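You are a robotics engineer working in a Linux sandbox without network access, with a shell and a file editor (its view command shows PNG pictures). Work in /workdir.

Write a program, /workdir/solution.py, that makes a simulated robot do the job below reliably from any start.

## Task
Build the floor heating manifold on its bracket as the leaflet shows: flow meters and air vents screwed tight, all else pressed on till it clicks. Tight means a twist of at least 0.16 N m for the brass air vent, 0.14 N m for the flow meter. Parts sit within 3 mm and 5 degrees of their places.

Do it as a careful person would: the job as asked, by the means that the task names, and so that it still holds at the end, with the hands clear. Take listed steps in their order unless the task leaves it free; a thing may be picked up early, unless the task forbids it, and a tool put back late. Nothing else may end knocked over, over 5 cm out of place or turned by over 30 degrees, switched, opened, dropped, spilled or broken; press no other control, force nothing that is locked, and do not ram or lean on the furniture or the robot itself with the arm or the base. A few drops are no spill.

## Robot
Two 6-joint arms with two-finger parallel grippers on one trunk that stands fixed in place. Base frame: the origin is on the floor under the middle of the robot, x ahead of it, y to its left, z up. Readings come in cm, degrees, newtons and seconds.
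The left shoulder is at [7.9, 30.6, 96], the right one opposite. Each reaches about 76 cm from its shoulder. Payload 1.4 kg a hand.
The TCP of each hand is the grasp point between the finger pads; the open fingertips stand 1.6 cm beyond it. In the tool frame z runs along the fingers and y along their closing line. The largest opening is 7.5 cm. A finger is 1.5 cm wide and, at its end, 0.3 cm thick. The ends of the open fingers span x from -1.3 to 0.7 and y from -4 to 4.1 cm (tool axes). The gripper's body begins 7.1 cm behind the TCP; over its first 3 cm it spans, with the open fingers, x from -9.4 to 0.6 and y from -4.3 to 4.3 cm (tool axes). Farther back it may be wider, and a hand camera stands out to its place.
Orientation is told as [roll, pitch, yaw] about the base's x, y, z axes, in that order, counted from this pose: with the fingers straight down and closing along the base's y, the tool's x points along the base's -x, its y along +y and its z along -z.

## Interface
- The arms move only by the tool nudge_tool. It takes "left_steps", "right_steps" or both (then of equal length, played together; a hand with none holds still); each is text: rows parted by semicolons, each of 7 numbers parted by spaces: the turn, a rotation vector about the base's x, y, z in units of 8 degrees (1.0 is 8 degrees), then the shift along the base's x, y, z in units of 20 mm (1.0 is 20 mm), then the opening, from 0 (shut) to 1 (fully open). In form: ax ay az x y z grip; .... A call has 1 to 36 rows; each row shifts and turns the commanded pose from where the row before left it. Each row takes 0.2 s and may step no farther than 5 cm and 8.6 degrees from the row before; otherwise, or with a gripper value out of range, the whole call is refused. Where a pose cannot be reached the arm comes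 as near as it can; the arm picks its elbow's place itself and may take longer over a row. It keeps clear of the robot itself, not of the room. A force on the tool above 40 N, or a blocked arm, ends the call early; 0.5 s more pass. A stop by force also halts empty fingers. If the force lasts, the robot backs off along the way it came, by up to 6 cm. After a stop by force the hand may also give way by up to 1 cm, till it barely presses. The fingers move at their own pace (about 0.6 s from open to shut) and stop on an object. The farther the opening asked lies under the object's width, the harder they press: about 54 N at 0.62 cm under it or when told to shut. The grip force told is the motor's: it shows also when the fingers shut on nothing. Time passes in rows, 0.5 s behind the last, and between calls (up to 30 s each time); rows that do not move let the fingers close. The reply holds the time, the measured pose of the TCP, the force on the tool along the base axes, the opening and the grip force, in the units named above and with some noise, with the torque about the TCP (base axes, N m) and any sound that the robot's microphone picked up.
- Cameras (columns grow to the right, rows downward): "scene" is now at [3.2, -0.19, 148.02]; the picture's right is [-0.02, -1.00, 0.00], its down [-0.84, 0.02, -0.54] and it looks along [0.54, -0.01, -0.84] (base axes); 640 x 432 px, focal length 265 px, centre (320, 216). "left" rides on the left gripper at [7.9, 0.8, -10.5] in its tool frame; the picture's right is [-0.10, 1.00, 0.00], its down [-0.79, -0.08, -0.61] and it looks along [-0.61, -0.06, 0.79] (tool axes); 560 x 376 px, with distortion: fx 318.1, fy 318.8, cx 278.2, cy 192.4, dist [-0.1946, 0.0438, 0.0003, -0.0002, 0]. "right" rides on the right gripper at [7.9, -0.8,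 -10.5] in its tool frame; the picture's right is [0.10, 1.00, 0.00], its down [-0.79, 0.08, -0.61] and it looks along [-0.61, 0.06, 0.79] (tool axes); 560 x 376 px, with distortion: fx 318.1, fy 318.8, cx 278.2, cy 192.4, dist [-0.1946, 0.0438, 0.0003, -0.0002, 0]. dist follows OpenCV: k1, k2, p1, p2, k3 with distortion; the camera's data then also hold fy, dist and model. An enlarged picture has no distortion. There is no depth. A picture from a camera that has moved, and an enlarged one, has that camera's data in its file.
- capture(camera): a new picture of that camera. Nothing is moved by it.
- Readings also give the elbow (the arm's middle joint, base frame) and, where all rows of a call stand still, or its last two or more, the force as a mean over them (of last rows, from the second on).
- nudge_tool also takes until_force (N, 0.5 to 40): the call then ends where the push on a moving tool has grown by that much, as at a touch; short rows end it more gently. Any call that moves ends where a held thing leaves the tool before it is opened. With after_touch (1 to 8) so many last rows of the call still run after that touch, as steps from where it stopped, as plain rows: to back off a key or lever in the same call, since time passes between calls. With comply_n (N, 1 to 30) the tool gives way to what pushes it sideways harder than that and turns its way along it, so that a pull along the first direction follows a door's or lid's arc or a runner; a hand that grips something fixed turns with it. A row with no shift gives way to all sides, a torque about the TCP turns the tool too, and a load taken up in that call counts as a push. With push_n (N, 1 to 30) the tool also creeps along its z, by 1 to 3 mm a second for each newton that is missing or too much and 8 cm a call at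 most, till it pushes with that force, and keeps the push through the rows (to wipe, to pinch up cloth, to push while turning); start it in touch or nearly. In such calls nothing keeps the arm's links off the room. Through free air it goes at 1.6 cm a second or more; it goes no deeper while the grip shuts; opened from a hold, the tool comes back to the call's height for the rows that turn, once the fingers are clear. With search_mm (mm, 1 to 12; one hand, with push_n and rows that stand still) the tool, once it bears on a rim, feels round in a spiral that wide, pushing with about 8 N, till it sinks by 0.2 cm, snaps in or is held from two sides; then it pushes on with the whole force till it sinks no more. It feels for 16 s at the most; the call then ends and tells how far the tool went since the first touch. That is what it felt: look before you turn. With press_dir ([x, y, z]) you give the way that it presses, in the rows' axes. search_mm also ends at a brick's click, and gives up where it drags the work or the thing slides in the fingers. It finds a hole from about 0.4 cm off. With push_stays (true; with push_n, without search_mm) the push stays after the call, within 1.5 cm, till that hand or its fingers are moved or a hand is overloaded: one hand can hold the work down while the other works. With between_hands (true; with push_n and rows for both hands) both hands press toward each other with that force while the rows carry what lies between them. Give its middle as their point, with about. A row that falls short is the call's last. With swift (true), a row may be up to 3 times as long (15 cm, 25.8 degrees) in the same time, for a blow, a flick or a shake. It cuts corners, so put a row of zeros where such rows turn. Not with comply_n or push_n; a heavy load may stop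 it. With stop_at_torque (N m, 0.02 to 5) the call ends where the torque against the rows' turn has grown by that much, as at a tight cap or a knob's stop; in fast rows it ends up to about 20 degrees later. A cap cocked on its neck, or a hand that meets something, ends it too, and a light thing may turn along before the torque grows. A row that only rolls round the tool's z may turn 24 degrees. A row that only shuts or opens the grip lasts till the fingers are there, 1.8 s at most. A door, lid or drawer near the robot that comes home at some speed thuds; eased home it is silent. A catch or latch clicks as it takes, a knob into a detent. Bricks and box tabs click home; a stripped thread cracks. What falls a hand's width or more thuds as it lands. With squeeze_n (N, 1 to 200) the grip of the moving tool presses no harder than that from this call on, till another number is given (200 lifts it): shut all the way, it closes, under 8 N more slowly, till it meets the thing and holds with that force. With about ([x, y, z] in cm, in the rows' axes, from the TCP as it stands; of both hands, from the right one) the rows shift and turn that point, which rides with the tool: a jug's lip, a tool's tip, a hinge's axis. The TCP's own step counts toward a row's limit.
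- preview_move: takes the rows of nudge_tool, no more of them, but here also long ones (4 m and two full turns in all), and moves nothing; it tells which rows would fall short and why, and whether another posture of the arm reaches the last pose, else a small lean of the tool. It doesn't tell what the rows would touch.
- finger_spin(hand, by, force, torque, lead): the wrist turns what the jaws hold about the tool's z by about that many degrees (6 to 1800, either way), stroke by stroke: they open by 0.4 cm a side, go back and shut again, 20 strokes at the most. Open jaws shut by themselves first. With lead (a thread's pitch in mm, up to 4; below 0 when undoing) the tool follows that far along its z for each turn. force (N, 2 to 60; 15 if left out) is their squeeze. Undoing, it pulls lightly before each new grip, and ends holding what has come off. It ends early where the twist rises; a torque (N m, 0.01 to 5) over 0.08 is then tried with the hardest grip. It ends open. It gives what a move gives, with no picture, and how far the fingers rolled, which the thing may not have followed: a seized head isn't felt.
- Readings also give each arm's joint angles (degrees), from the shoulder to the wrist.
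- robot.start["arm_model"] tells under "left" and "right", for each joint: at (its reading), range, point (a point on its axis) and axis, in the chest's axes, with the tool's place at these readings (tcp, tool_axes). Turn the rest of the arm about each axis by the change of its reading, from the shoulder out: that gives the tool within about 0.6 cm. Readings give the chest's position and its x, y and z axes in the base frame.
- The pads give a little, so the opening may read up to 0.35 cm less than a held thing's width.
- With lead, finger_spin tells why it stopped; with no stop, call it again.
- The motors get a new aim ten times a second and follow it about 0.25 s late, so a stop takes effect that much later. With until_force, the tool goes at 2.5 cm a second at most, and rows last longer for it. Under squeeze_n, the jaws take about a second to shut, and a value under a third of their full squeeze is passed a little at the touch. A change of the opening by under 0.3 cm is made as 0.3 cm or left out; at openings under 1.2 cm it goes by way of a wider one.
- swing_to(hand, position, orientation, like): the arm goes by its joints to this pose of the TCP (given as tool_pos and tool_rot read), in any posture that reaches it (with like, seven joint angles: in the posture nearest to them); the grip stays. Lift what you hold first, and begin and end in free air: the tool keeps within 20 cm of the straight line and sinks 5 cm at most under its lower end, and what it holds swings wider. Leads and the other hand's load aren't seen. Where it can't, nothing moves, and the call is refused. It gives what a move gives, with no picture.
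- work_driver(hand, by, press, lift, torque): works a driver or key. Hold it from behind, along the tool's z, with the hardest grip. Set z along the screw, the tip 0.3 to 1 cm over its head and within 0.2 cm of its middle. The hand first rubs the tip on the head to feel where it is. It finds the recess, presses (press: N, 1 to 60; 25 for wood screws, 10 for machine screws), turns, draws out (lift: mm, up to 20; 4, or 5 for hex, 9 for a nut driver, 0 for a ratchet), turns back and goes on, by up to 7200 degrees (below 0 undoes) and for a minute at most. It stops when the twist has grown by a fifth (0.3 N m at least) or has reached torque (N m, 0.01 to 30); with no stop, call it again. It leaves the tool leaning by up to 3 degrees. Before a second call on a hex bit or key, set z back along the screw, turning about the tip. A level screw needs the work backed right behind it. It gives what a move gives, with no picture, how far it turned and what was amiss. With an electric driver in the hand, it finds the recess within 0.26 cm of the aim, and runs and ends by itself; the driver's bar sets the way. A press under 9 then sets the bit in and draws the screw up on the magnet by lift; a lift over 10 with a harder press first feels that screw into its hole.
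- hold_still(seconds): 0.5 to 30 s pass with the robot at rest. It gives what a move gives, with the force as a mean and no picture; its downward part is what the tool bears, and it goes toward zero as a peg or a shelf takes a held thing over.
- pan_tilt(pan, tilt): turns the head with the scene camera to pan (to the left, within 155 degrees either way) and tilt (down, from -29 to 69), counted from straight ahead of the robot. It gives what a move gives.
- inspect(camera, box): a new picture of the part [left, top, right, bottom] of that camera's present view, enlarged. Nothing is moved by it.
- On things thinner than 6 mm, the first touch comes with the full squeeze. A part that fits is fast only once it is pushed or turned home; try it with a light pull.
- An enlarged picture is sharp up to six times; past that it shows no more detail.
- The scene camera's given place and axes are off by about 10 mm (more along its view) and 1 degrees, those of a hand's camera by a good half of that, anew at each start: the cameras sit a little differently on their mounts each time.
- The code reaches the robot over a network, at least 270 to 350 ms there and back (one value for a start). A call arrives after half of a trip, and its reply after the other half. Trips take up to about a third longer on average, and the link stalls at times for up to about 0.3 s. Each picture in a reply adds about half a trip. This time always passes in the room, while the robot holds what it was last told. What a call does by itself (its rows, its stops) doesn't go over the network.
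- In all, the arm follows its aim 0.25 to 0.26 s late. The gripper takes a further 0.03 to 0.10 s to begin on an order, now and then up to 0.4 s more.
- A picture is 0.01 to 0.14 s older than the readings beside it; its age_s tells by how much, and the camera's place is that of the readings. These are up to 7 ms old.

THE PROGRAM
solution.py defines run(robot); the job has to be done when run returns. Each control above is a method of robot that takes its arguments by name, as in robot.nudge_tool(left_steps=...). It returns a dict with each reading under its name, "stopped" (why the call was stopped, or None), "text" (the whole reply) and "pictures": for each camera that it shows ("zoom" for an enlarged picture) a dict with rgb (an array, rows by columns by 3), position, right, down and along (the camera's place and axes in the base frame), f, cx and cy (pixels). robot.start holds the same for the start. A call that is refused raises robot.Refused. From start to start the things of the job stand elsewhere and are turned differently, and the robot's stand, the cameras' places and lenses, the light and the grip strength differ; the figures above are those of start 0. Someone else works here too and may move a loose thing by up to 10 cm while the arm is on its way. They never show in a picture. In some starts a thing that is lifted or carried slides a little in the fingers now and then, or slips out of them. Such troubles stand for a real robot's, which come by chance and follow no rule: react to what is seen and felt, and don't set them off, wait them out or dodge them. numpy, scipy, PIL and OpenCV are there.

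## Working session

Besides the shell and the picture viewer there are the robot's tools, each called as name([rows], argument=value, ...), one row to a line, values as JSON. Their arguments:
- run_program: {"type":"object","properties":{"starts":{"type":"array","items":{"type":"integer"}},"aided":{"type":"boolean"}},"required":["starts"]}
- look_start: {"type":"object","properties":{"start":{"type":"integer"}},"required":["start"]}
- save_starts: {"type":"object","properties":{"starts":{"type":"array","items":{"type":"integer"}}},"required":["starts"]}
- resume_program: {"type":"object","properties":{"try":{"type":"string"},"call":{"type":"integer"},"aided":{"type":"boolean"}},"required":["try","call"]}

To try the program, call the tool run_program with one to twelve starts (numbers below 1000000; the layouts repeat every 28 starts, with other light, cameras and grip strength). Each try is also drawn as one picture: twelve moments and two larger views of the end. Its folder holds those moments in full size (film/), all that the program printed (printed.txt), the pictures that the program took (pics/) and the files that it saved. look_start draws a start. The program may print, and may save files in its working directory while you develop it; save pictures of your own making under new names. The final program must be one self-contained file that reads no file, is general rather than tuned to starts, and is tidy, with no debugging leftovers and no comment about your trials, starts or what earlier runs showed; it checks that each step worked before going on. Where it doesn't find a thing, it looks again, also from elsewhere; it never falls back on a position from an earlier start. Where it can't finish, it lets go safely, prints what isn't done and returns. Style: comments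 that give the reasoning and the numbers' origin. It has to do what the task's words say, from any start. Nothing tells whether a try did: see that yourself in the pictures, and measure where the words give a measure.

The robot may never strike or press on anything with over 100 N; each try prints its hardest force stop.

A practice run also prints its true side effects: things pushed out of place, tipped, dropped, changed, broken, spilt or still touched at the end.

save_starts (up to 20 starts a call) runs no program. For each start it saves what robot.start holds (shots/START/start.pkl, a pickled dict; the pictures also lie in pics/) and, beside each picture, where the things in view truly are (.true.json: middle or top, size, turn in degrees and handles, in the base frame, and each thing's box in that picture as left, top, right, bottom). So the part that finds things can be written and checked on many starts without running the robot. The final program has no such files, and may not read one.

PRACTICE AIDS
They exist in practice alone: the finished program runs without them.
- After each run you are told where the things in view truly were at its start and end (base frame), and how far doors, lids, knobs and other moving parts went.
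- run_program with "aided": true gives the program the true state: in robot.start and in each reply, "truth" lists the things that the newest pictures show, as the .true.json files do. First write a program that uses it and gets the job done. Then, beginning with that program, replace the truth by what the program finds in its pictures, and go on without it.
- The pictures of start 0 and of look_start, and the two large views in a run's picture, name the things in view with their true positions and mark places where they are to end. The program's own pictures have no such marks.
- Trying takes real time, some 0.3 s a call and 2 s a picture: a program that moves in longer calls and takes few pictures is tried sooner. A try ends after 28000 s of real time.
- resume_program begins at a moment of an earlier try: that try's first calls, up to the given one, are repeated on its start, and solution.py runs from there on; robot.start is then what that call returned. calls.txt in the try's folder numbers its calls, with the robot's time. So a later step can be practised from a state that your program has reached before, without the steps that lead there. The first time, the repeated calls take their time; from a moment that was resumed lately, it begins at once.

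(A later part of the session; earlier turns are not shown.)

run_program(starts=[222,223,224,225,226,227])

```text
start 222: the program ran to its end; ended at 1949 s after 894 calls; force stops 0; side effects: none; picture: runs/069_start222/film.png
truly, at the start (base frame, cm): red flow bar middle [52.9, 31.0, 78.3], turned -1.0 degrees; blue return bar middle [52.8, 23.0, 78.3], turned -1.0 degrees; flow meter middle [63.0, -26.8, 78.6], turned -87.0 degrees; flow meter middle [63.3, -32.8, 78.6], turned -87.0 degrees; flow meter middle [63.6, -38.8, 78.6], turned -87.0 degrees; red locking collar middle [51.5, 13.1, 74.9], turned -75.0 degrees; red locking collar middle [45.8, 0.4, 74.9], turned -89.0 degrees; red locking collar middle [42.5, -8.7, 74.9], turned -66.0 degrees; brass air vent middle [57.0, -27.1, 78.3], turned -87.0 degrees; brass air vent middle [57.6, -39.1, 78.3], turned -87.0 degrees; white valve head middle [43.1, -21.2, 76.7], turned -57.0 degrees; white valve head middle [42.2, -28.9, 76.7], turned -95.0 degrees; white valve head middle [43.3, -41.4, 76.7], turned -70.0 degrees; red thermometer middle [50.5, -27.4, 75.8], turned -87.0 degrees; blue thermometer middle [51.2, -39.4, 75.8], turned -87.0 degrees; bar rest middle [53.6, 27.0, 75.3], turned -91.0 degrees
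truly, at the end (base frame, cm): red flow bar middle [62.5, -5.8, 84.3], turned -90.0 degrees; blue return bar middle [52.5, -5.8, 80.3], turned -90.0 degrees; flow meter middle [62.5, -1.0, 89.0], turned -57.0 degrees; flow meter middle [62.5, -6.5, 89.0], turned -42.0 degrees; flow meter middle [62.5, -12.0, 89.0], turned 115.0 degrees; red locking collar middle [62.5, -12.0, 87.9], turned -76.0 degrees; red locking collar middle [62.5, -1.0, 87.9], turned -76.0 degrees; red locking collar middle [62.5, -6.5, 87.9], turned -57.0 degrees; brass air vent middle [62.5, -18.3, 88.7], turned -78.0 degrees; brass air vent middle [52.4, -18.3, 84.7], turned -110.0 degrees; white valve head middle [52.5, -1.0, 84.9], turned -20.0 degrees; white valve head middle [52.4, -6.5, 84.9], turned -96.0 degrees; white valve head middle [52.3, -12.1, 84.9], turned -73.0 degrees; red thermometer middle [62.5, 5.3, 87.5], turned -88.0 degrees; blue thermometer middle [52.6, 5.3, 83.5], turned -102.0 degrees; bar rest middle [53.6, 27.0, 75.3], turned -91.0 degrees
The manifold is built.

start 223: the program ran to its end; ended at 1947 s after 881 calls; force stops 0; side effects: none; picture: runs/069_start223/film.png
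truly, at the start (base frame, cm): red flow bar middle [54.4, 25.9, 78.3], turned 22.0 degrees; blue return bar middle [57.3, 18.5, 78.3], turned 22.0 degrees; flow meter middle [67.1, -33.3, 78.6], turned -107.0 degrees; flow meter middle [65.3, -39.1, 78.6], turned -107.0 degrees; flow meter middle [63.5, -44.8, 78.6], turned -107.0 degrees; red locking collar middle [42.0, 1.4, 74.9], turned -100.0 degrees; red locking collar middle [39.6, -6.8, 74.9], turned -83.0 degrees; red locking collar middle [45.0, -9.5, 74.9], turned -79.0 degrees; brass air vent middle [61.3, -31.6, 78.3], turned -107.0 degrees; brass air vent middle [57.8, -43.0, 78.3], turned -107.0 degrees; white valve head middle [42.7, -21.4, 76.7], turned -108.0 degrees; white valve head middle [43.1, -29.9, 76.7], turned -76.0 degrees; white valve head middle [44.0, -46.8, 76.7], turned -101.0 degrees; red thermometer middle [55.1, -29.6, 75.8], turned -107.0 degrees; blue thermometer middle [51.6, -41.1, 75.8], turned -107.0 degrees; bar rest middle [56.6, 22.5, 75.3], turned -68.0 degrees
truly, at the end (base frame, cm): red flow bar middle [62.5, -5.8, 84.3], turned -90.0 degrees; blue return bar middle [52.5, -5.8, 80.3], turned -90.0 degrees; flow meter middle [62.5, -1.0, 89.0], turned -76.0 degrees; flow meter middle [62.5, -6.5, 89.0], turned -30.0 degrees; flow meter middle [62.5, -12.0, 89.0], turned -66.0 degrees; red locking collar middle [62.5, -6.5, 87.9], turned -92.0 degrees; red locking collar middle [62.5, -12.0, 87.9], turned -83.0 degrees; red locking collar middle [62.5, -1.0, 87.9], turned -85.0 degrees; brass air vent middle [62.5, -18.3, 88.7], turned -78.0 degrees; brass air vent middle [52.5, -18.3, 84.7], turned -55.0 degrees; white valve head middle [52.5, -1.0, 84.9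], turned -108.0 degrees; white valve head middle [52.4, -6.5, 84.9], turned -76.0 degrees; white valve head middle [52.5, -12.0, 84.8], turned -11.0 degrees; red thermometer middle [62.5, 5.3, 87.5], turned -108.0 degrees; blue thermometer middle [52.5, 5.3, 83.5], turned -83.0 degrees; bar rest middle [56.6, 22.5, 75.3], turned -68.0 degrees
The manifold is built.

start 224: the program ran to its end; ended at 2022 s after 893 calls; force stops 0; side effects: none; picture: runs/069_start224/film.png
truly, at the start (base frame, cm): red flow bar middle [49.3, 28.2, 78.3], turned 23.0 degrees; blue return bar middle [52.4, 20.8, 78.3], turned 23.0 degrees; flow meter middle [68.7, -28.8, 78.6], turned -97.0 degrees; flow meter middle [68.0, -34.7, 78.6], turned -97.0 degrees; flow meter middle [67.2, -40.7, 78.6], turned -97.0 degrees; red locking collar middle [45.2, 4.8, 74.9], turned -81.0 degrees; red locking collar middle [41.5, -7.4, 74.9], turned -108.0 degrees; red locking collar middle [44.7, -14.5, 74.9], turned -66.0 degrees; brass air vent middle [62.7, -28.1, 78.3], turned -97.0 degrees; brass air vent middle [61.3, -40.0, 78.3], turned -97.0 degrees; white valve head middle [44.8, -20.9, 76.7], turned -63.0 degrees; white valve head middle [46.9, -34.9, 76.7], turned -100.0 degrees; white valve head middle [43.7, -44.6, 76.7], turned -88.0 degrees; red thermometer middle [56.2, -27.3, 75.8], turned -97.0 degrees; blue thermometer middle [54.8, -39.2, 75.8], turned -97.0 degrees; bar rest middle [51.5, 24.8, 75.3], turned -67.0 degrees
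truly, at the end (base frame, cm): red flow bar middle [62.5, -5.8, 84.3], turned -90.0 degrees; blue return bar middle [52.5, -5.8, 80.3], turned -90.0 degrees; flow meter middle [62.5, -1.0, 89.0], turned -55.0 degrees; flow meter middle [62.5, -6.5, 89.0], turned -25.0 degrees; flow meter middle [62.5, -12.0, 89.0], turned -72.0 degrees; red locking collar middle [62.5, -1.0, 87.9], turned -75.0 degrees; red locking collar middle [62.5, -12.0, 87.9], turned -102.0 degrees; red locking collar middle [62.5, -6.5, 87.9], turned -22.0 degrees; brass air vent middle [62.4, -18.3, 88.7], turned -37.0 degrees; brass air vent middle [52.6, -18.3, 84.7], turned -117.0 degrees; white valve head middle [52.5, -1.0, 84.8], turned -26.0 degrees; white valve head middle [52.5, -6.5, 84.9], turned -48.0 degrees; white valve head middle [52.5, -12.0, 84.9], turned -34.0 degrees; red thermometer middle [62.6, 5.3, 87.5], turned -111.0 degrees; blue thermometer middle [52.4, 5.3, 83.5], turned -59.0 degrees; bar rest middle [51.6, 24.8, 75.3], turned -67.0 degrees
The manifold is built.

start 225: the program ran to its end; ended at 1983 s after 855 calls; force stops 0; side effects: none; picture: runs/069_start225/film.png
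truly, at the start (base frame, cm): red flow bar middle [53.3, 22.6, 78.3], turned 10.0 degrees; blue return bar middle [54.7, 14.7, 78.3], turned 10.0 degrees; flow meter middle [65.4, -30.2, 78.6], turned -86.0 degrees; flow meter middle [65.8, -36.1, 78.6], turned -86.0 degrees; flow meter middle [66.2, -42.1, 78.6], turned -86.0 degrees; red locking collar middle [40.6, 3.2, 74.9], turned -101.0 degrees; red locking collar middle [42.8, -4.1, 74.9], turned -114.0 degrees; red locking collar middle [42.6, -11.0, 74.9], turned -109.0 degrees; brass air vent middle [59.4, -30.6, 78.3], turned -86.0 degrees; brass air vent middle [60.2, -42.5, 78.3], turned -86.0 degrees; white valve head middle [42.2, -22.3, 76.7], turned -60.0 degrees; white valve head middle [43.1, -33.1, 76.7], turned -110.0 degrees; white valve head middle [43.5, -40.4, 76.7], turned -86.0 degrees; red thermometer middle [52.9, -31.0, 75.8], turned -86.0 degrees; blue thermometer middle [53.7, -43.0, 75.8], turned -86.0 degrees; drilled parts block middle [59.6, -36.6, 75.1], turned -86.0 degrees
truly, at the end (base frame, cm): red flow bar middle [62.5, -5.8, 84.3], turned -90.0 degrees; blue return bar middle [52.5, -5.8, 80.3], turned -90.0 degrees; flow meter middle [62.5, -1.0, 89.0], turned -13.0 degrees; flow meter middle [62.5, -6.5, 89.0], turned -33.0 degrees; flow meter middle [62.5, -12.0, 89.0], turned -21.0 degrees; red locking collar middle [62.5, -12.0, 87.9], turned -109.0 degrees; red locking collar middle [62.5, -1.0, 87.9], turned -146.0 degrees; red locking collar middle [62.5, -6.5, 87.9], turned -88.0 degrees; brass air vent middle [62.5, -18.3, 88.7], turned -86.0 degrees; brass air vent middle [52.5, -18.3, 84.7], turned -102.0 degrees; white valve head middle [52.5, -1.0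, 84.8], turned -24.0 degrees; white valve head middle [52.5, -6.5, 84.9], turned -36.0 degrees; white valve head middle [52.5, -12.0, 84.8], turned -35.0 degrees; red thermometer middle [62.5, 5.3, 87.5], turned -71.0 degrees; blue thermometer middle [52.5, 5.3, 83.5], turned -86.0 degrees; drilled parts block middle [59.6, -36.6, 75.1], turned -86.0 degrees
The manifold is built.

start 226: the program ran to its end; ended at 1939 s after 873 calls; force stops 0; side effects: none; picture: runs/069_start226/film.png
truly, at the start (base frame, cm): red flow bar middle [48.6, 31.2, 78.3], turned -3.0 degrees; blue return bar middle [48.2, 23.2, 78.3], turned -3.0 degrees; flow meter middle [67.2, -21.6, 78.6], turned -91.0 degrees; flow meter middle [67.1, -27.6, 78.6], turned -91.0 degrees; flow meter middle [67.0, -33.6, 78.6], turned -91.0 degrees; red locking collar middle [42.3, 12.3, 74.9], turned -120.0 degrees; red locking collar middle [43.1, 4.8, 74.9], turned -106.0 degrees; red locking collar middle [42.4, -11.0, 74.9], turned -99.0 degrees; brass air vent middle [61.2, -21.5, 78.3], turned -91.0 degrees; brass air vent middle [61.0, -33.5, 78.3], turned -91.0 degrees; white valve head middle [45.7, -22.6, 76.7], turned -112.0 degrees; white valve head middle [45.4, -29.5, 76.7], turned -112.0 degrees; white valve head middle [42.9, -38.0, 76.7], turned -79.0 degrees; red thermometer middle [54.7, -21.4, 75.8], turned -91.0 degrees; blue thermometer middle [54.5, -33.4, 75.8], turned -91.0 degrees; bar rest middle [49.1, 27.2, 75.3], turned -93.0 degrees
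truly, at the end (base frame, cm): red flow bar middle [62.5, -0.8, 84.3], turned -90.0 degrees; blue return bar middle [52.5, -0.8, 80.3], turned -90.0 degrees; flow meter middle [62.5, -1.5, 89.0], turned -58.0 degrees; flow meter middle [62.5, 4.0, 89.0], turned -36.0 degrees; flow meter middle [62.5, -7.0, 89.0], turned -67.0 degrees; red locking collar middle [62.5, -7.0, 87.9], turned -148.0 degrees; red locking collar middle [62.5, 4.0, 87.9], turned -142.0 degrees; red locking collar middle [62.5, -1.5, 87.9], turned -76.0 degrees; brass air vent middle [62.5, -13.3, 88.7], turned -100.0 degrees; brass air vent middle [52.4, -13.3, 84.7], turned -120.0 degrees; white valve head middle [52.5, 4.0, 84.9], turned -59.0 degrees; white valve head middle [52.5, -1.5, 84.8], turned -59.0 degrees; white valve head middle [52.5, -7.0, 84.9], turned -26.0 degrees; red thermometer middle [62.5, 10.3, 87.5], turned -119.0 degrees; blue thermometer middle [52.6, 10.3, 83.5], turned -74.0 degrees; bar rest middle [49.1, 27.2, 75.3], turned -93.0 degrees
The manifold is built.

start 227: the program ran to its end; ended at 1855 s after 798 calls; force stops 0; side effects: none; picture: runs/069_start227/film.png
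truly, at the start (base frame, cm): red flow bar middle [51.9, 24.3, 78.3], turned 2.0 degrees; blue return bar middle [52.2, 16.3, 78.3], turned 2.0 degrees; flow meter middle [59.1, -31.5, 78.6], turned -75.0 degrees; flow meter middle [60.7, -37.3, 78.6], turned -75.0 degrees; flow meter middle [62.2, -43.0, 78.6], turned -75.0 degrees; red locking collar middle [40.1, 1.6, 74.9], turned -99.0 degrees; red locking collar middle [40.2, -7.5, 74.9], turned -72.0 degrees; red locking collar middle [39.7, -15.8, 74.9], turned -67.0 degrees; brass air vent middle [53.3, -33.0, 78.3], turned -75.0 degrees; brass air vent middle [56.4, -44.6, 78.3], turned -75.0 degrees; white valve head middle [35.7, -22.1, 76.7], turned -92.0 degrees; white valve head middle [38.9, -29.1, 76.7], turned -70.0 degrees; white valve head middle [36.6, -39.1, 76.7], turned -72.0 degrees; red thermometer middle [47.0, -34.7, 75.8], turned -75.0 degrees; blue thermometer middle [50.2, -46.3, 75.8], turned -75.0 degrees; drilled parts block middle [54.6, -38.9, 75.1], turned -75.0 degrees
truly, at the end (base frame, cm): red flow bar middle [57.5, -5.8, 84.3], turned -90.0 degrees; blue return bar middle [47.5, -5.8, 80.3], turned -90.0 degrees; flow meter middle [57.5, -1.0, 89.0], turned -61.0 degrees; flow meter middle [57.5, -6.5, 89.0], turned -15.0 degrees; flow meter middle [57.5, -12.0, 89.0], turned -13.0 degrees; red locking collar middle [57.5, -1.0, 87.9], turned -127.0 degrees; red locking collar middle [57.5, -6.5, 87.9], turned -81.0 degrees; red locking collar middle [57.5, -12.0, 87.9], turned -36.0 degrees; brass air vent middle [57.6, -18.3, 88.7], turned -67.0 degrees; brass air vent middle [47.6, -18.3, 84.7], turned -75.0 degrees; white valve head middle [47.5, -1.0, 84.8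], turned -54.0 degrees; white valve head middle [47.5, -6.5, 84.8], turned 5.0 degrees; white valve head middle [47.5, -12.0, 84.9], turned -72.0 degrees; red thermometer middle [57.4, 5.3, 87.5], turned -74.0 degrees; blue thermometer middle [47.5, 5.3, 83.6], turned -97.0 degrees; drilled parts block middle [54.6, -38.9, 75.1], turned -75.0 degrees
The manifold is built.
```

```bash
cd /workdir; grep -nE "open\(|pickle|truth|\.note\(|import |TODO|debug|trial|start [0-9]|run [0-9]" solution.py; grep -n "print(" solution.py; sed -n '96,470p' solution.py
```

```text
11:from collections import namedtuple
12:from contextlib import suppress
13:from functools import cache
14:from itertools import product
16:import cv2
17:import numpy as np
18:from scipy.spatial import ConvexHull, cKDTree
19:from scipy.spatial.transform import Rotation
2226:                print('%s, %s: %s' % (name, where, trouble))
2237:            print(trouble)
2255:    print('Not done: ' + '; '.join('%s (%s)' % step[:2] for step in left) if left else 'The manifold is built.')

# -------------------------------------------------------------------------- shapes: visible edges and solid bodies

class Shape:
    """Edges and coloured spots to look for in pictures, and convex solids that hide them and block the hand."""

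    def __init__(self):
        self.lines, self.rings, self.cones, self.rods = [], [], [], []
        self.solids, self.corners, self.spots = [], [], {}
        self.slab = 0                           # so many of its first solids are slabs on which other things may lie

    def solid(self, corners):
        corners = np.asarray(corners, float)
        self.corners.append(corners)
        self.solids.append(np.unique(ConvexHull(corners).equations.round(7), axis=0))

    def outline(self, corners, closed=True):
        corners = np.asarray(corners, float)
        ends = np.roll(corners, -1, axis=0)
        self.lines += list(zip(corners, ends))[:len(corners) - (not closed)]

    def box(self, xs, ys, zs, edges='top sides bottom'):
        level = [[(xs[i], ys[j], z) for i, j in ((0, 0), (0, 1), (1, 1), (1, 0))] for z in zs]
        self.solid(level[0] + level[1])
        if 'bottom' in edges:
            self.outline(level[0])
        if 'top' in edges:
            self.outline(level[1])
        if 'sides' in edges:
            self.lines += [(np.array(a, float), np.array(b, float)) for a, b in zip(*level)]

    def beam(self, size, radius, ys):
        """A square beam along y that stands on z = 0, with its long edges rounded."""
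        inner, section = size / 2 - radius, []
        for quarter, (x, z) in enumerate(((1, 1), (-1, 1), (-1, -1), (1, -1))):
            self.rods.append((x * inner, size / 2 + z * inner, radius, ys))
            section += [(x * inner + radius * np.cos(a), size / 2 + z * inner + radius * np.sin(a))
                        for a in (quarter + np.arange(4) / 3) * np.pi / 2]
        self.solid([(x, y, z) for x, z in section for y in ys])

    def ring(self, radius, z, at=(0, 0), faces=None):
        """A circular edge. If it is rounded, give the (outward, upward) normals of its two faces: it then shows
        only where one of them is turned away."""
        self.rings.append((at[0], at[1], z, radius, faces))

    def paint(self, colour, point, normal=UP):
        self.spots.setdefault(colour, []).append(np.r_[point, normal])

    def paint_round(self, colour, radius, z, normal, at=(0, 0)):
        """Spots all round; normal is given as (outward, upward)."""
        for a in np.arange(12) * np.pi / 6:
            out = np.array([np.cos(a), np.sin(a), 0])
            self.paint(colour, np.r_[at, z] + radius * out, normal[0] * out + normal[1] * UP)

    def lathe(self, profile, at=(0, 0), rings=None, rounded=()):
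        """A turned body from (radius, z) pairs; rings names the pairs that show as edges (all if None)."""
        turn = np.arange(20) * np.pi / 10
        out = np.c_[np.cos(turn), np.sin(turn)]
        normals = unit(np.diff([(0, profile[0][1]), *profile, (0, profile[-1][1])], axis=0)[:, ::-1] * [1, -1])
        for i, (r, z) in enumerate(profile):
            if rings is None or i in rings or i in rounded:
                self.ring(r, z, at, normals[i:i + 2] if i in rounded else None)
        for (r0, z0), (r1, z1) in zip(profile, profile[1:]):
            if z1 > z0:
                self.cones.append((at[0], at[1], z0, r0, z1, r1))
                self.solid([(*(at + r * way), z) for r, z in ((r0, z0), (r1, z1)) for way in out])
                if r0 != r1:                    # upright planes round a chamfer keep distance() true beside it
                    self.solids[-1] = np.vstack([self.solids[-1], np.c_[out, 0 * turn, -out @ at - max(r0, r1)]])

    def edges(self, eye, step):
        """Points along all edges as seen from eye, with their tangents and the number of their curve."""
        lines, curves = list(self.lines), []
        for x, y, z0, r0, z1, r1 in self.cones:
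            slope = (r1 - r0) / (z1 - z0)
            cosine = (r0 + slope * (eye[2] - z0)) / max(np.hypot(eye[0] - x, eye[1] - y), 1e-6)
            if abs(cosine) < 1 and z1 - z0 > 0.25:
                for side in (-1, 1):
                    a = np.arctan2(eye[1] - y, eye[0] - x) + side * np.arccos(cosine)
                    lines.append([np.array([x + r * np.cos(a), y + r * np.sin(a), z])
                                  for r, z in ((r0, z0), (r1, z1))])
        for (x, z, r, ys), side in product(self.rods, (-1, 1)):
            a = np.arctan2(eye[2] - z, eye[0] - x) + side * np.arccos(r / max(np.hypot(eye[0] - x, eye[2] - z), r))
            lines.append([np.array([x + r * np.cos(a), y, z + r * np.sin(a)]) for y in ys])
        for a, b in lines:
            n = max(2, int(norm(b - a) / step))
            share = (np.arange(n)[:, None] + 0.5) / n
            curves.append((a + share * (b - a), np.tile(unit(b - a), (n, 1))))
        for x, y, z, r, faces in self.rings:
            n = max(10, int(2 * np.pi * r / step))
            a = np.arctan2(y - eye[1], x - eye[0]) + (np.arange(n) + 0.5) * 2 * np.pi / n
            if faces is not None:
                outward = (eye[0] - x) * np.cos(a) + (eye[1] - y) * np.sin(a) - r
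                a = a[np.prod([out * outward + up * (eye[2] - z) for out, up in faces], axis=0) < 0]
            curves.append((np.c_[x + r * np.cos(a), y + r * np.sin(a), 0 * a + z], np.c_[-np.sin(a), np.cos(a), 0 * a]))
        return (np.vstack([c[0] for c in curves]), np.vstack([c[1] for c in curves]),
                np.concatenate([np.full(len(c[0]), i) for i, c in enumerate(curves)]))

    def hides(self, points, eye, grow=-0.02):
        """Which points lie behind a solid, seen from eye (all in this shape's frame)."""
        hidden = np.zeros(len(points), bool)
        rays = eye - points
        lengths = np.einsum('ij,ij->i', rays, rays)
        for planes, corners in zip(self.solids, self.corners):
            middle = corners.mean(0)
            share = np.clip(np.einsum('ij,ij->i', middle - points, rays) / lengths, 0, 1)
            reach = np.linalg.norm(corners - middle, axis=1).max() + 2 * abs(grow)
            near = ~hidden & (np.linalg.norm(points + share[:, None] * rays - middle, axis=1) < reach)
            if near.any():
                outside = points[near] @ planes[:, :3].T + planes[:, 3] - grow
                rate = rays[near] @ planes[:, :3].T
                cut = -outside / np.where(np.abs(rate) < 1e-9, 1e-9, rate)
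                enter = np.where(rate <= -1e-9, cut, 0).max(1)
                leave = np.where(rate > -1e-9, cut, 1).min(1)
                hidden[near] = leave > enter
        return hidden

    @cache
    def bounds(self):
        points = np.vstack(self.corners)
        return points.min(0), points.max(0)

    def middle(self, T=np.eye(4)):
        return carry(T, np.mean(self.bounds(), axis=0))

    def size(self):
        return np.ptp(self.bounds(), axis=0).max()

    def large(self):
        return self.size() > 10

    def colour(self):
        return next(iter(self.spots))

    def heart(self):
        """The middle of its main colour."""
        return np.mean(self.spots[self.colour()], axis=0)[:3]

    @cache
    def hull(self):
        """Points on the solids, a centimetre or less apart along their outer edges."""
        points = np.vstack(self.corners)
        outer = points[ConvexHull(points).vertices]
        if not self.large():
            return outer
        return np.vstack([np.linspace(p, p * [1, 0, 1], 16) for p in outer] + [points[::3]])

    def distance(self, points):
        """About how far each point lies outside the solids (negative within)."""
        return np.min([(points @ planes[:, :3].T + planes[:, 3]).max(1) for planes in self.solids], axis=0)


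# ---------------------------------------------------------------------------- pictures, and fitting shapes to them

class View:
    """One picture with its lens; read is the camera's pose as the robot tells it."""

    def __init__(self, picture):
        self.rgb = np.asarray(picture['rgb'])
        self.height, self.width = self.rgb.shape[:2]
        axes = np.array([picture['right'], picture['down'], picture['along']], float).T
        self.read = pose(picture['position'], Rotation.from_matrix(axes).as_matrix())
        self.focal = np.array([picture['f'], picture.get('fy', picture['f'])], float)
        # The told centre counts from the picture's corner, pixel indices from the first pixel's middle.
        self.centre = np.array([picture['cx'], picture['cy']], float) - 0.5
        self.dist = np.array(picture['dist'], float) if 'dist' in picture else None
        self.smooth = cv2.GaussianBlur(self.rgb.astype(np.float32), (0, 0), 0.8)

    def project(self, points):
        """Pixels of points given in the camera's frame."""
        xy = points[..., :2] / np.maximum(points[..., 2:], 0.1)
        if self.dist is not None:
            k1, k2, p1, p2, k3 = self.dist
            x, y = xy[..., 0], xy[..., 1]
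            r2 = x * x + y * y
            k = 1 + r2 * (k1 + r2 * (k2 + r2 * k3))
            xy = np.stack([x * k + 2 * p1 * x * y + p2 * (r2 + 2 * x * x),
                           y * k + p1 * (r2 + 2 * y * y) + 2 * p2 * x * y], -1)
        return xy * self.focal + self.centre

    def rays(self, pixels):
        """Directions in the camera's frame through these pixels."""
        xy = (np.asarray(pixels, float).reshape(-1, 2) - self.centre) / self.focal
        if self.dist is not None:
            xy = cv2.undistortPoints(xy[:, None], np.eye(3), self.dist)[:, 0]
        return np.c_[xy, np.ones(len(xy))]

    def box_round(self, point, width):
        """The part of the picture that is about so many cm wide round a point in the camera's frame."""
        whole = np.array([self.width, self.height])
        size = whole * min(width * self.focal[0] / point[2] / self.width, 1)
        corner = np.clip(self.project(point) - size / 2, 0, whole - size)
        return [int(v) for v in (*corner, *(corner + size))]

    def grain(self, blur):
        """At each pixel the direction of the edge there (cosine and sine of twice its angle), faded where weak."""
        image = cv2.GaussianBlur(self.smooth, (0, 0), blur)
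        level = image.mean(2, keepdims=True) + 25
        gx, gy = (cv2.Sobel(image, cv2.CV_32F, *d, scale=0.125) / level for d in ((1, 0), (0, 1)))
        power = (gx * gx + gy * gy).sum(2) + (0.06 / blur) ** 2
        return np.dstack([(gx * gx - gy * gy).sum(2) / power, 2 * (gx * gy).sum(2) / power]).astype(np.float32)

    def inside(self, pixels, margin=2):
        return np.all((pixels > margin) & (pixels < np.array([self.width, self.height]) - 1 - margin), axis=-1)

    def sample(self, image, pixels):
        pixels = np.asarray(pixels, np.float32)
        return cv2.remap(image, pixels[..., 0], pixels[..., 1], cv2.INTER_LINEAR,
                         borderMode=cv2.BORDER_REPLICATE)


class Trace:
    """The edge points of one shape that a view can see."""

    def __init__(self, view, shape, in_camera, covers=(), spacing=4.0):
        """in_camera is the shape's pose in the camera's frame; covers holds (shape, such a pose, margin)."""
        self.view = view
        eye = inv(in_camera)[:3, 3]
        middle = np.vstack(shape.corners).mean(0)
        points, tangents, curve = shape.edges(eye, spacing * norm(eye - middle) / view.focal[0])
        seen = carry(in_camera, points)
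        keep = (seen[:, 2] > 2) & view.inside(view.project(seen), 3)
        keep[keep] = ~shape.hides(points[keep], eye)
        for cover, cover_pose, margin in covers:
            back = inv(cover_pose)
            keep[keep] = ~cover.hides(carry(back, seen[keep]), back[:3, 3], margin)
        self.points, self.tangents, self.curve = points[keep], tangents[keep], curve[keep]
        # Where edges crowd together, as on circles seen from the side, they share one vote.
        pixels = self.pixels(in_camera)
        self.votes = 1 / cKDTree(pixels).query_ball_point(pixels, 0.7 * spacing, return_length=True)
        if len(self) and not shape.large():
            # So do those of one direction: else long rims would outvote the short flanks that tell a part's distance.
            normals = self.normals(in_camera)
            votes = self.votes / ((normals @ normals.T) ** 4 @ self.votes)
            self.votes = votes * self.votes.sum() / votes.sum()

    def __len__(self):
        return len(self.points)

    def pixels(self, in_camera):
        return self.view.project(carry(in_camera, self.points))

    def normals(self, in_camera):
        along = self.view.project(carry(in_camera, self.points + 0.01 * self.tangents)) - self.pixels(in_camera)
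        return unit(along[:, ::-1] * [1, -1] + 1e-12)

    def snap(self, in_camera, reach):
        """For each point the nearest clear edge across its curve: pixel, normal and a weight from 0 to 1."""
        pixels, normals = self.pixels(in_camera), self.normals(in_camera)
        offsets = np.arange(-reach - 1.5, reach + 1.6, 0.5)
        across = pixels[:, None] + offsets[None, :, None] * normals[:, None]
        along = normals[:, None, ::-1] * [1, -1]
        colour = sum(self.view.sample(self.view.smooth, across + s * along) for s in (-1.3, 0, 1.3)) / 3
        # Neighbours on one curve share their evidence, which lifts faint edges out of the grain.
        shared = colour.copy()
        close = (np.diff(self.curve) == 0) & (np.linalg.norm(np.diff(pixels, axis=0), axis=1) < 8)
        both = np.r_[False, close] & np.r_[close, False]
        shared[both] = (np.roll(colour, 1, 0)[both] + 2 * colour[both] + np.roll(colour, -1, 0)[both]) / 4
        # Contrast relative to brightness, so that dark and bright edges count alike.
        slope = (shared[:, 2:] - shared[:, :-2]) / (shared[:, 1:-1].mean(2, keepdims=True) + 25)
        strength = np.linalg.norm(slope, axis=2)
        offsets = offsets[2:-2]
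        left, middle, right = strength[:, :-2], strength[:, 1:-1], strength[:, 2:]
        merit = np.where((middle >= left) & (middle > right), middle / (middle + 0.08), 0)
        best = np.argmax(merit * np.exp(-0.7 * (offsets / reach) ** 2), axis=1)
        rows = np.arange(len(best))
        a, b, c = left[rows, best], middle[rows, best], right[rows, best]
        shift = offsets[best] + 0.5 * np.clip(0.5 * (a - c) / np.minimum(a - 2 * b + c, -1e-9), -0.5, 0.5)
        weight = np.where(merit[rows, best] > 0, b * b / (b * b + 0.035 ** 2), 0)
        return pixels + shift[:, None] * normals, normals, weight


class Sight:
    """A shape expected in a view; place(x) gives its pose in the camera's frame for the unknowns x."""

    def __init__(self, view, shape, place, covers=()):
        self.view, self.shape, self.place, self.covers = view, shape, place, covers

    def trace(self, x, spacing=4.0):
        covers = self.covers(x) if callable(self.covers) else self.covers
        return Trace(self.view, self.shape, self.place(x), covers, spacing)

    def slopes(self, trace, x, sigma):
        """The trace's pixels, and how they move for one sigma of each unknown."""
        pixels = trace.pixels(self.place(x))
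        moved = [trace.pixels(self.place(x + 1e-3 * step)) for step in np.diag(sigma)]
        return pixels, (np.stack(moved, -1) - pixels[..., None]) / 1e-3


class Fit:
    """The unknowns x (zero give or take sigma) that lay the sights' edges on those of the pictures."""

    def __init__(self, sights, sigma, search=True):
        self.sights, self.sigma = sights, np.asarray(sigma, float)
        starts, reach = self.search() if search else ([np.zeros(len(sigma))], 5.0)
        tried = [self.refine(x, [reach, 0.7 * reach, 0.5 * reach]) for x in starts] if len(starts) > 1 else []
        x = max(tried, key=lambda t: t[1] - 0.004 * norm(t[0] / self.sigma) ** 2)[0] if tried else starts[0]
        reaches = [r for r in (reach, 0.7 * reach) if r > 4 and not tried] + [4, 3, 2.5, 2, 2]
        self.x, self.support, self.count, self.cov = self.refine(x, reaches)

    def search(self, span=2.6, budget=40000):
        """Scores a grid over the prior, finest where the edges move most; gives its best distinct peaks."""
        zero = np.zeros(len(self.sigma))
        traces = [(sight, sight.trace(zero)) for sight in self.sights]
        thin = max(1, sum(trace.votes.sum() for _, trace in traces) / 160)
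        terms = []
        for sight, trace in traces:
            if len(trace):
                pixels, slopes = sight.slopes(trace, zero, self.sigma)
                some = np.unique(np.cumsum(trace.votes) // thin, return_index=True)[1]
                terms.append((sight.view, pixels[some], slopes[some], trace.normals(sight.place(zero))[some]))
        if not terms:
            return [zero], 5.0
        across = np.vstack([np.einsum('ni,nik->nk', normals, slopes) for _, _, slopes, normals in terms])
        power, axes = np.linalg.eigh(across.T @ across / len(across))
        swing, pitch = np.sqrt(np.maximum(power, 1e-9)), 1.5
        while np.prod(2 * np.floor(span * swing / pitch + 0.5) + 1) > budget:
            pitch *= 1.1
        ticks = [np.arange(-n, n + 1) * pitch / s for s, n in zip(swing, np.floor(span * swing / pitch + 0.5))]
        grid = np.stack(np.meshgrid(*ticks, indexing='ij'), -1).reshape(-1, len(swing))
        grid = grid[np.linalg.norm(grid, axis=1) < span + 1.0]
        units = (grid @ axes.T).astype(np.float32)
        score = np.zeros(len(grid))
        for view, pixels, slopes, normals in terms:
            field = view.grain(max(1.0, 0.8 * pitch))
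            nx, ny = normals.T
            along = np.c_[nx * nx - ny * ny, 2 * nx * ny].astype(np.float32).ravel()
            for i in range(0, len(grid), 8000):
                at = (units[i:i + 8000] @ slopes.reshape(-1, len(swing)).T.astype(np.float32)
                      + pixels.ravel().astype(np.float32)).reshape(-1, len(pixels), 2)
                score[i:i + 8000] += cv2.remap(field, at, None, cv2.INTER_NEAREST).reshape(len(at), -1) @ along
        score = score / len(across) - 0.003 * (grid ** 2).sum(1)
        starts, best = [], score.max()
        while len(starts) < 4 and score.max() >= best - 0.3 * abs(best):
            k = np.argmax(score)
            starts.append(units[k] * self.sigma)
            score[np.linalg.norm((grid - grid[k]) * swing, axis=1) < 2.2 * pitch] = -np.inf
        return starts, max(5.0, 2.2 * pitch)

    def refine(self, x, reaches):
        """Gauss-Newton on snapped edges; also gives the share of the edges found, their number and x's covariance."""
        x = np.array(x, float)
        for turn, reach in enumerate(reaches):
            if turn % 3 == 0:
                traces = [(sight, sight.trace(x)) for sight in self.sights]
            rows, misses, weights, votes, noise = [np.zeros((0, len(x)))], [[]], [[]], [[]], [[]]
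            for sight, trace in traces:
                if len(trace):
                    in_camera = sight.place(x)
                    found, normals, weight = trace.snap(in_camera, reach)
                    pixels, slopes = sight.slopes(trace, x, self.sigma)
                    rows.append(np.einsum('ni,nik->nk', normals, slopes))
                    misses.append(np.einsum('ni,ni->n', normals, found - pixels))
                    weights.append(weight * trace.votes)
                    votes.append(trace.votes)
                    # The models are good to about 0.3 mm, which is more pixels the closer the view.
                    noise.append(np.hypot(0.8, 0.03 * sight.view.focal[0] / carry(in_camera, trace.points)[:, 2]))
            rows, misses, weights, votes, noise = np.vstack(rows), *map(np.concatenate, (misses, weights, votes, noise))
            step = np.zeros(len(x))
            for _ in range(3):
                trust = weights / (1 + ((misses - rows @ step) / (0.5 * reach)) ** 2) ** 2 / noise ** 2
                information = rows.T @ (rows * trust[:, None]) + np.eye(len(x))
                step = np.linalg.solve(information, rows.T @ (trust * misses) - x / self.sigma)
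            x = x + step * self.sigma
        hits = weights * np.exp(-0.5 * ((misses - rows @ step) / np.maximum(1.0, 0.4 * noise)) ** 2)
        cov = np.linalg.inv(information) * np.outer(self.sigma, self.sigma)
        return x, hits.sum() / max(votes.sum(), 1), len(hits), cov



# ---------------------------------------------------------- the kit and the hands, measured from enlarged pictures

TABLE = 74.0                                    # the table's top
REACH = (25.0, -75.0), (77.0, 75.0)             # the corners of the area on it that the arms can work in
BOARD = 1.2                                     # the thickness of the bracket's board
BLOCK = 2.2                                     # the height of the drilled block with the small parts
```

```bash
cd /workdir; cmp solution.py tmp/solution_065.py && cmp solution.py runs/069_start222/solution.py && echo "solution.py is the tried version"; tail -3 runs/069_start222/calls.txt; for d in runs/065_start* runs/066_start* runs/069_start*; do echo "$(basename $d): slips $(grep -c 'left the' $d/printed.txt), moved $(grep -c 'not where' $d/printed.txt), $(tail -1 $d/printed.txt | cut -c1-40)"; done
```

```text
solution.py is the tried version
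892 1941.6 s nudge_tool
893 1941.9 s capture
894 1949.0 s nudge_tool
065_start200: slips 1, moved 1, The manifold is built.
065_start201: slips 0, moved 1, The manifold is built.
065_start202: slips 1, moved 0, The manifold is built.
065_start203: slips 1, moved 0, Not done: collar (right meter); valve he
065_start204: slips 1, moved 0, The manifold is built.
065_start205: slips 1, moved 0, The manifold is built.
065_start206: slips 0, moved 0, The manifold is built.
065_start207: slips 0, moved 0, The manifold is built.
065_start208: slips 0, moved 0, The manifold is built.
065_start209: slips 0, moved 1, The manifold is built.
066_start210: slips 0, moved 0, The manifold is built.
066_start211: slips 1, moved 0, The manifold is built.
066_start212: slips 0, moved 0, The manifold is built.
066_start213: slips 0, moved 0, The manifold is built.
066_start214: slips 0, moved 0, The manifold is built.
066_start215: slips 0, moved 0, The manifold is built.
066_start216: slips 0, moved 0, The manifold is built.
066_start217: slips 1, moved 0, The manifold is built.
066_start218: slips 1, moved 0, The manifold is built.
066_start219: slips 2, moved 0, The manifold is built.
066_start220: slips 0, moved 0, The manifold is built.
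066_start221: slips 0, moved 0, The manifold is built.
069_start222: slips 0, moved 0, The manifold is built.
069_start223: slips 0, moved 0, The manifold is built.
069_start224: slips 0, moved 0, The manifold is built.
069_start225: slips 0, moved 0, The manifold is built.
069_start226: slips 0, moved 0, The manifold is built.
069_start227: slips 0, moved 0, The manifold is built.
```

View /workdir/runs/069_start222/film.png

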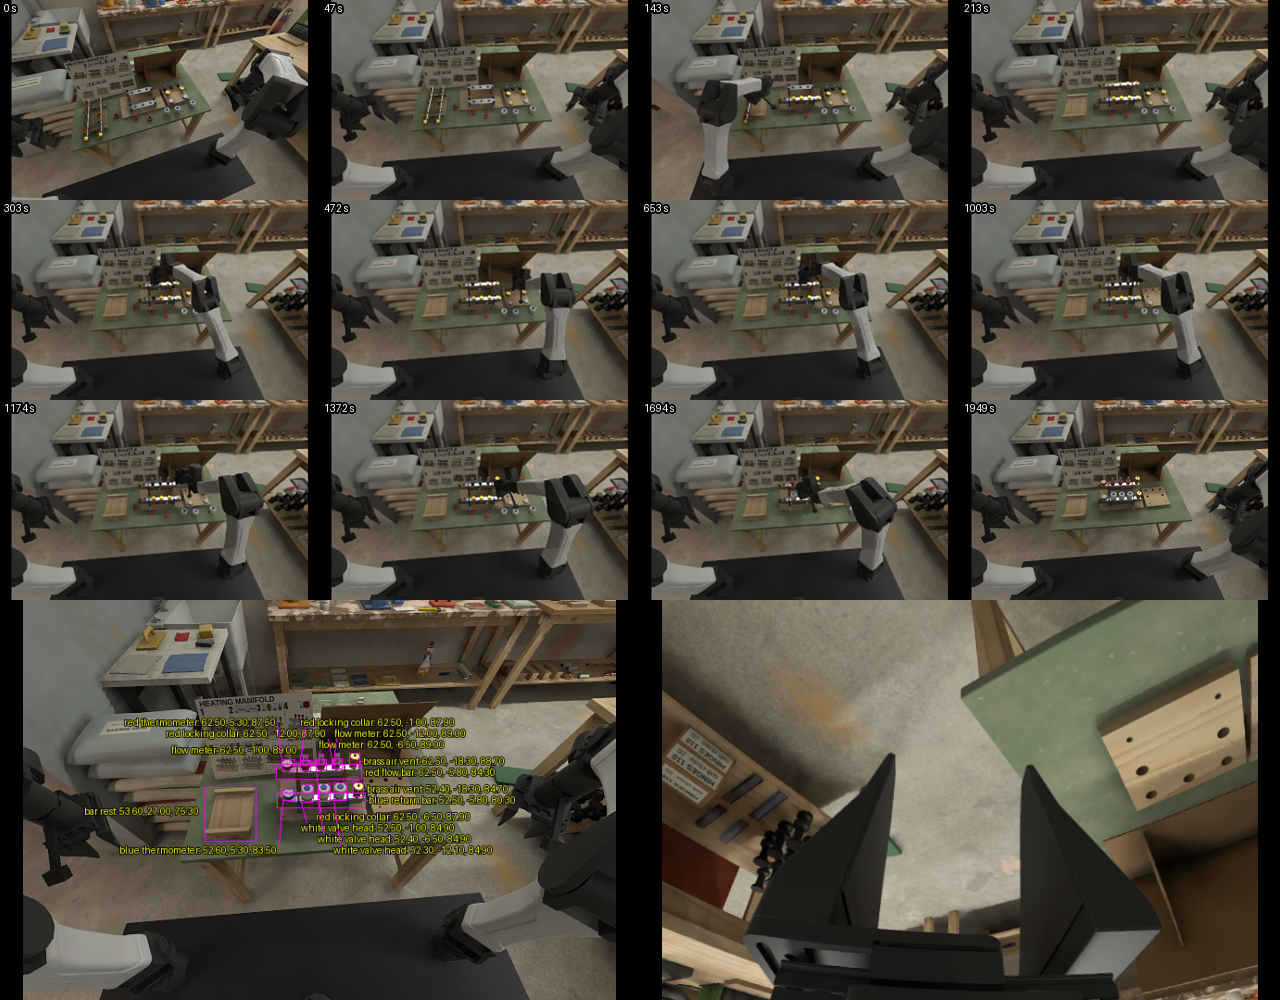

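```bash
cd /workdir; cmp solution.py tmp/solution_065.py && echo same; wc -l solution.py; ls; ls -d */069* 2>/dev/null | head -20
```

```text
same
2255 solution.py
__pycache__
c1.py
c2.py
c3.py
c4.py
c5.py
c6.py
c7.py
cal.py
chk.py
dev.py
devarm.py
devx.py
e1.py
e10.py
e11.py
e12.py
e13.py
e14.py
e15.py
e16.py
e17.py
e2.py
e3.py
e4.py
e5.py
e6.py
e7.py
e8.py
e9.py
ed.py
exp.py
final.py
gl.py
he.py
kin.py
last.sh
lib.py
mk.sh
montage.py
mv.py
ov.py
pe.sh
pics
pk.py
ps.py
res.sh
runs
sd.py
sec.sh
shots
sm.sh
solution.py
src
start0
t1.py
t10.py
t11.py
t12.py
t13.py
t14.py
t15.py
t16.py
t2.py
t20.py
t21.py
t22.py
t3.py
t30.py
t31.py
t32.py
t4.py
t40.py
t41.py
t42.py
t43.py
t44.py
t45.py
t46.py
t5.py
t50.py
t51.py
t52.py
t53.py
t54.py
t55.py
t6.py
t60.py
t61.py
t62.py
t63.py
t64.py
t65.py
t66.py
t67.py
t7.py
t70.py
t71.py
t72.py
t73.py
t74.py
t8.py
t80.py
t81.py
t82.py
t83.py
t84.py
t85.py
t86.py
t87.py
t88.py
t89.py
t9.py
t90.py
t91.py
t92.py
tmp
util.py
runs/069_start222
runs/069_start223
runs/069_start224
runs/069_start225
runs/069_start226
runs/069_start227
```

```bash
cd /workdir; ls runs/069_start222; tail -5 runs/069_start222/calls.txt; cat runs/069_start222/printed.txt | tail -40; cat final.py
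```

```text
calls.txt
film
film.png
pics
printed.txt
solution.py
890 1938.1 s nudge_tool
891 1939.3 s nudge_tool
892 1941.6 s nudge_tool
893 1941.9 s capture
894 1949.0 s nudge_tool
The manifold is built.
"""Builds the final solution.py from src (drops the development notes)."""
import ast,glob,re,sys
text=''.join(open(f).read() for f in sorted(glob.glob('src/[0-8]*.py')))
lines=text.split('\n');drop=set()
for node in ast.walk(ast.parse(text)):
    if isinstance(node,ast.Expr) and isinstance(node.value,ast.Call) and isinstance(node.value.func,ast.Attribute) and node.value.func.attr=='note':
        drop|=set(range(node.lineno-1,node.end_lineno))
    if isinstance(node,ast.FunctionDef) and node.name=='note':
        drop|=set(range(node.lineno-1,node.end_lineno+1))
out='\n'.join(l for i,l in enumerate(lines) if i not in drop)
compile(out,'solution.py','exec')
open(sys.argv[1] if len(sys.argv)>1 else 'solution.py','w').write(out)
print(len(out.split('\n')),'lines; longest',max(map(len,out.split('\n'))),'; over 120:',sum(len(l)>120 for l in out.split('\n')))
```

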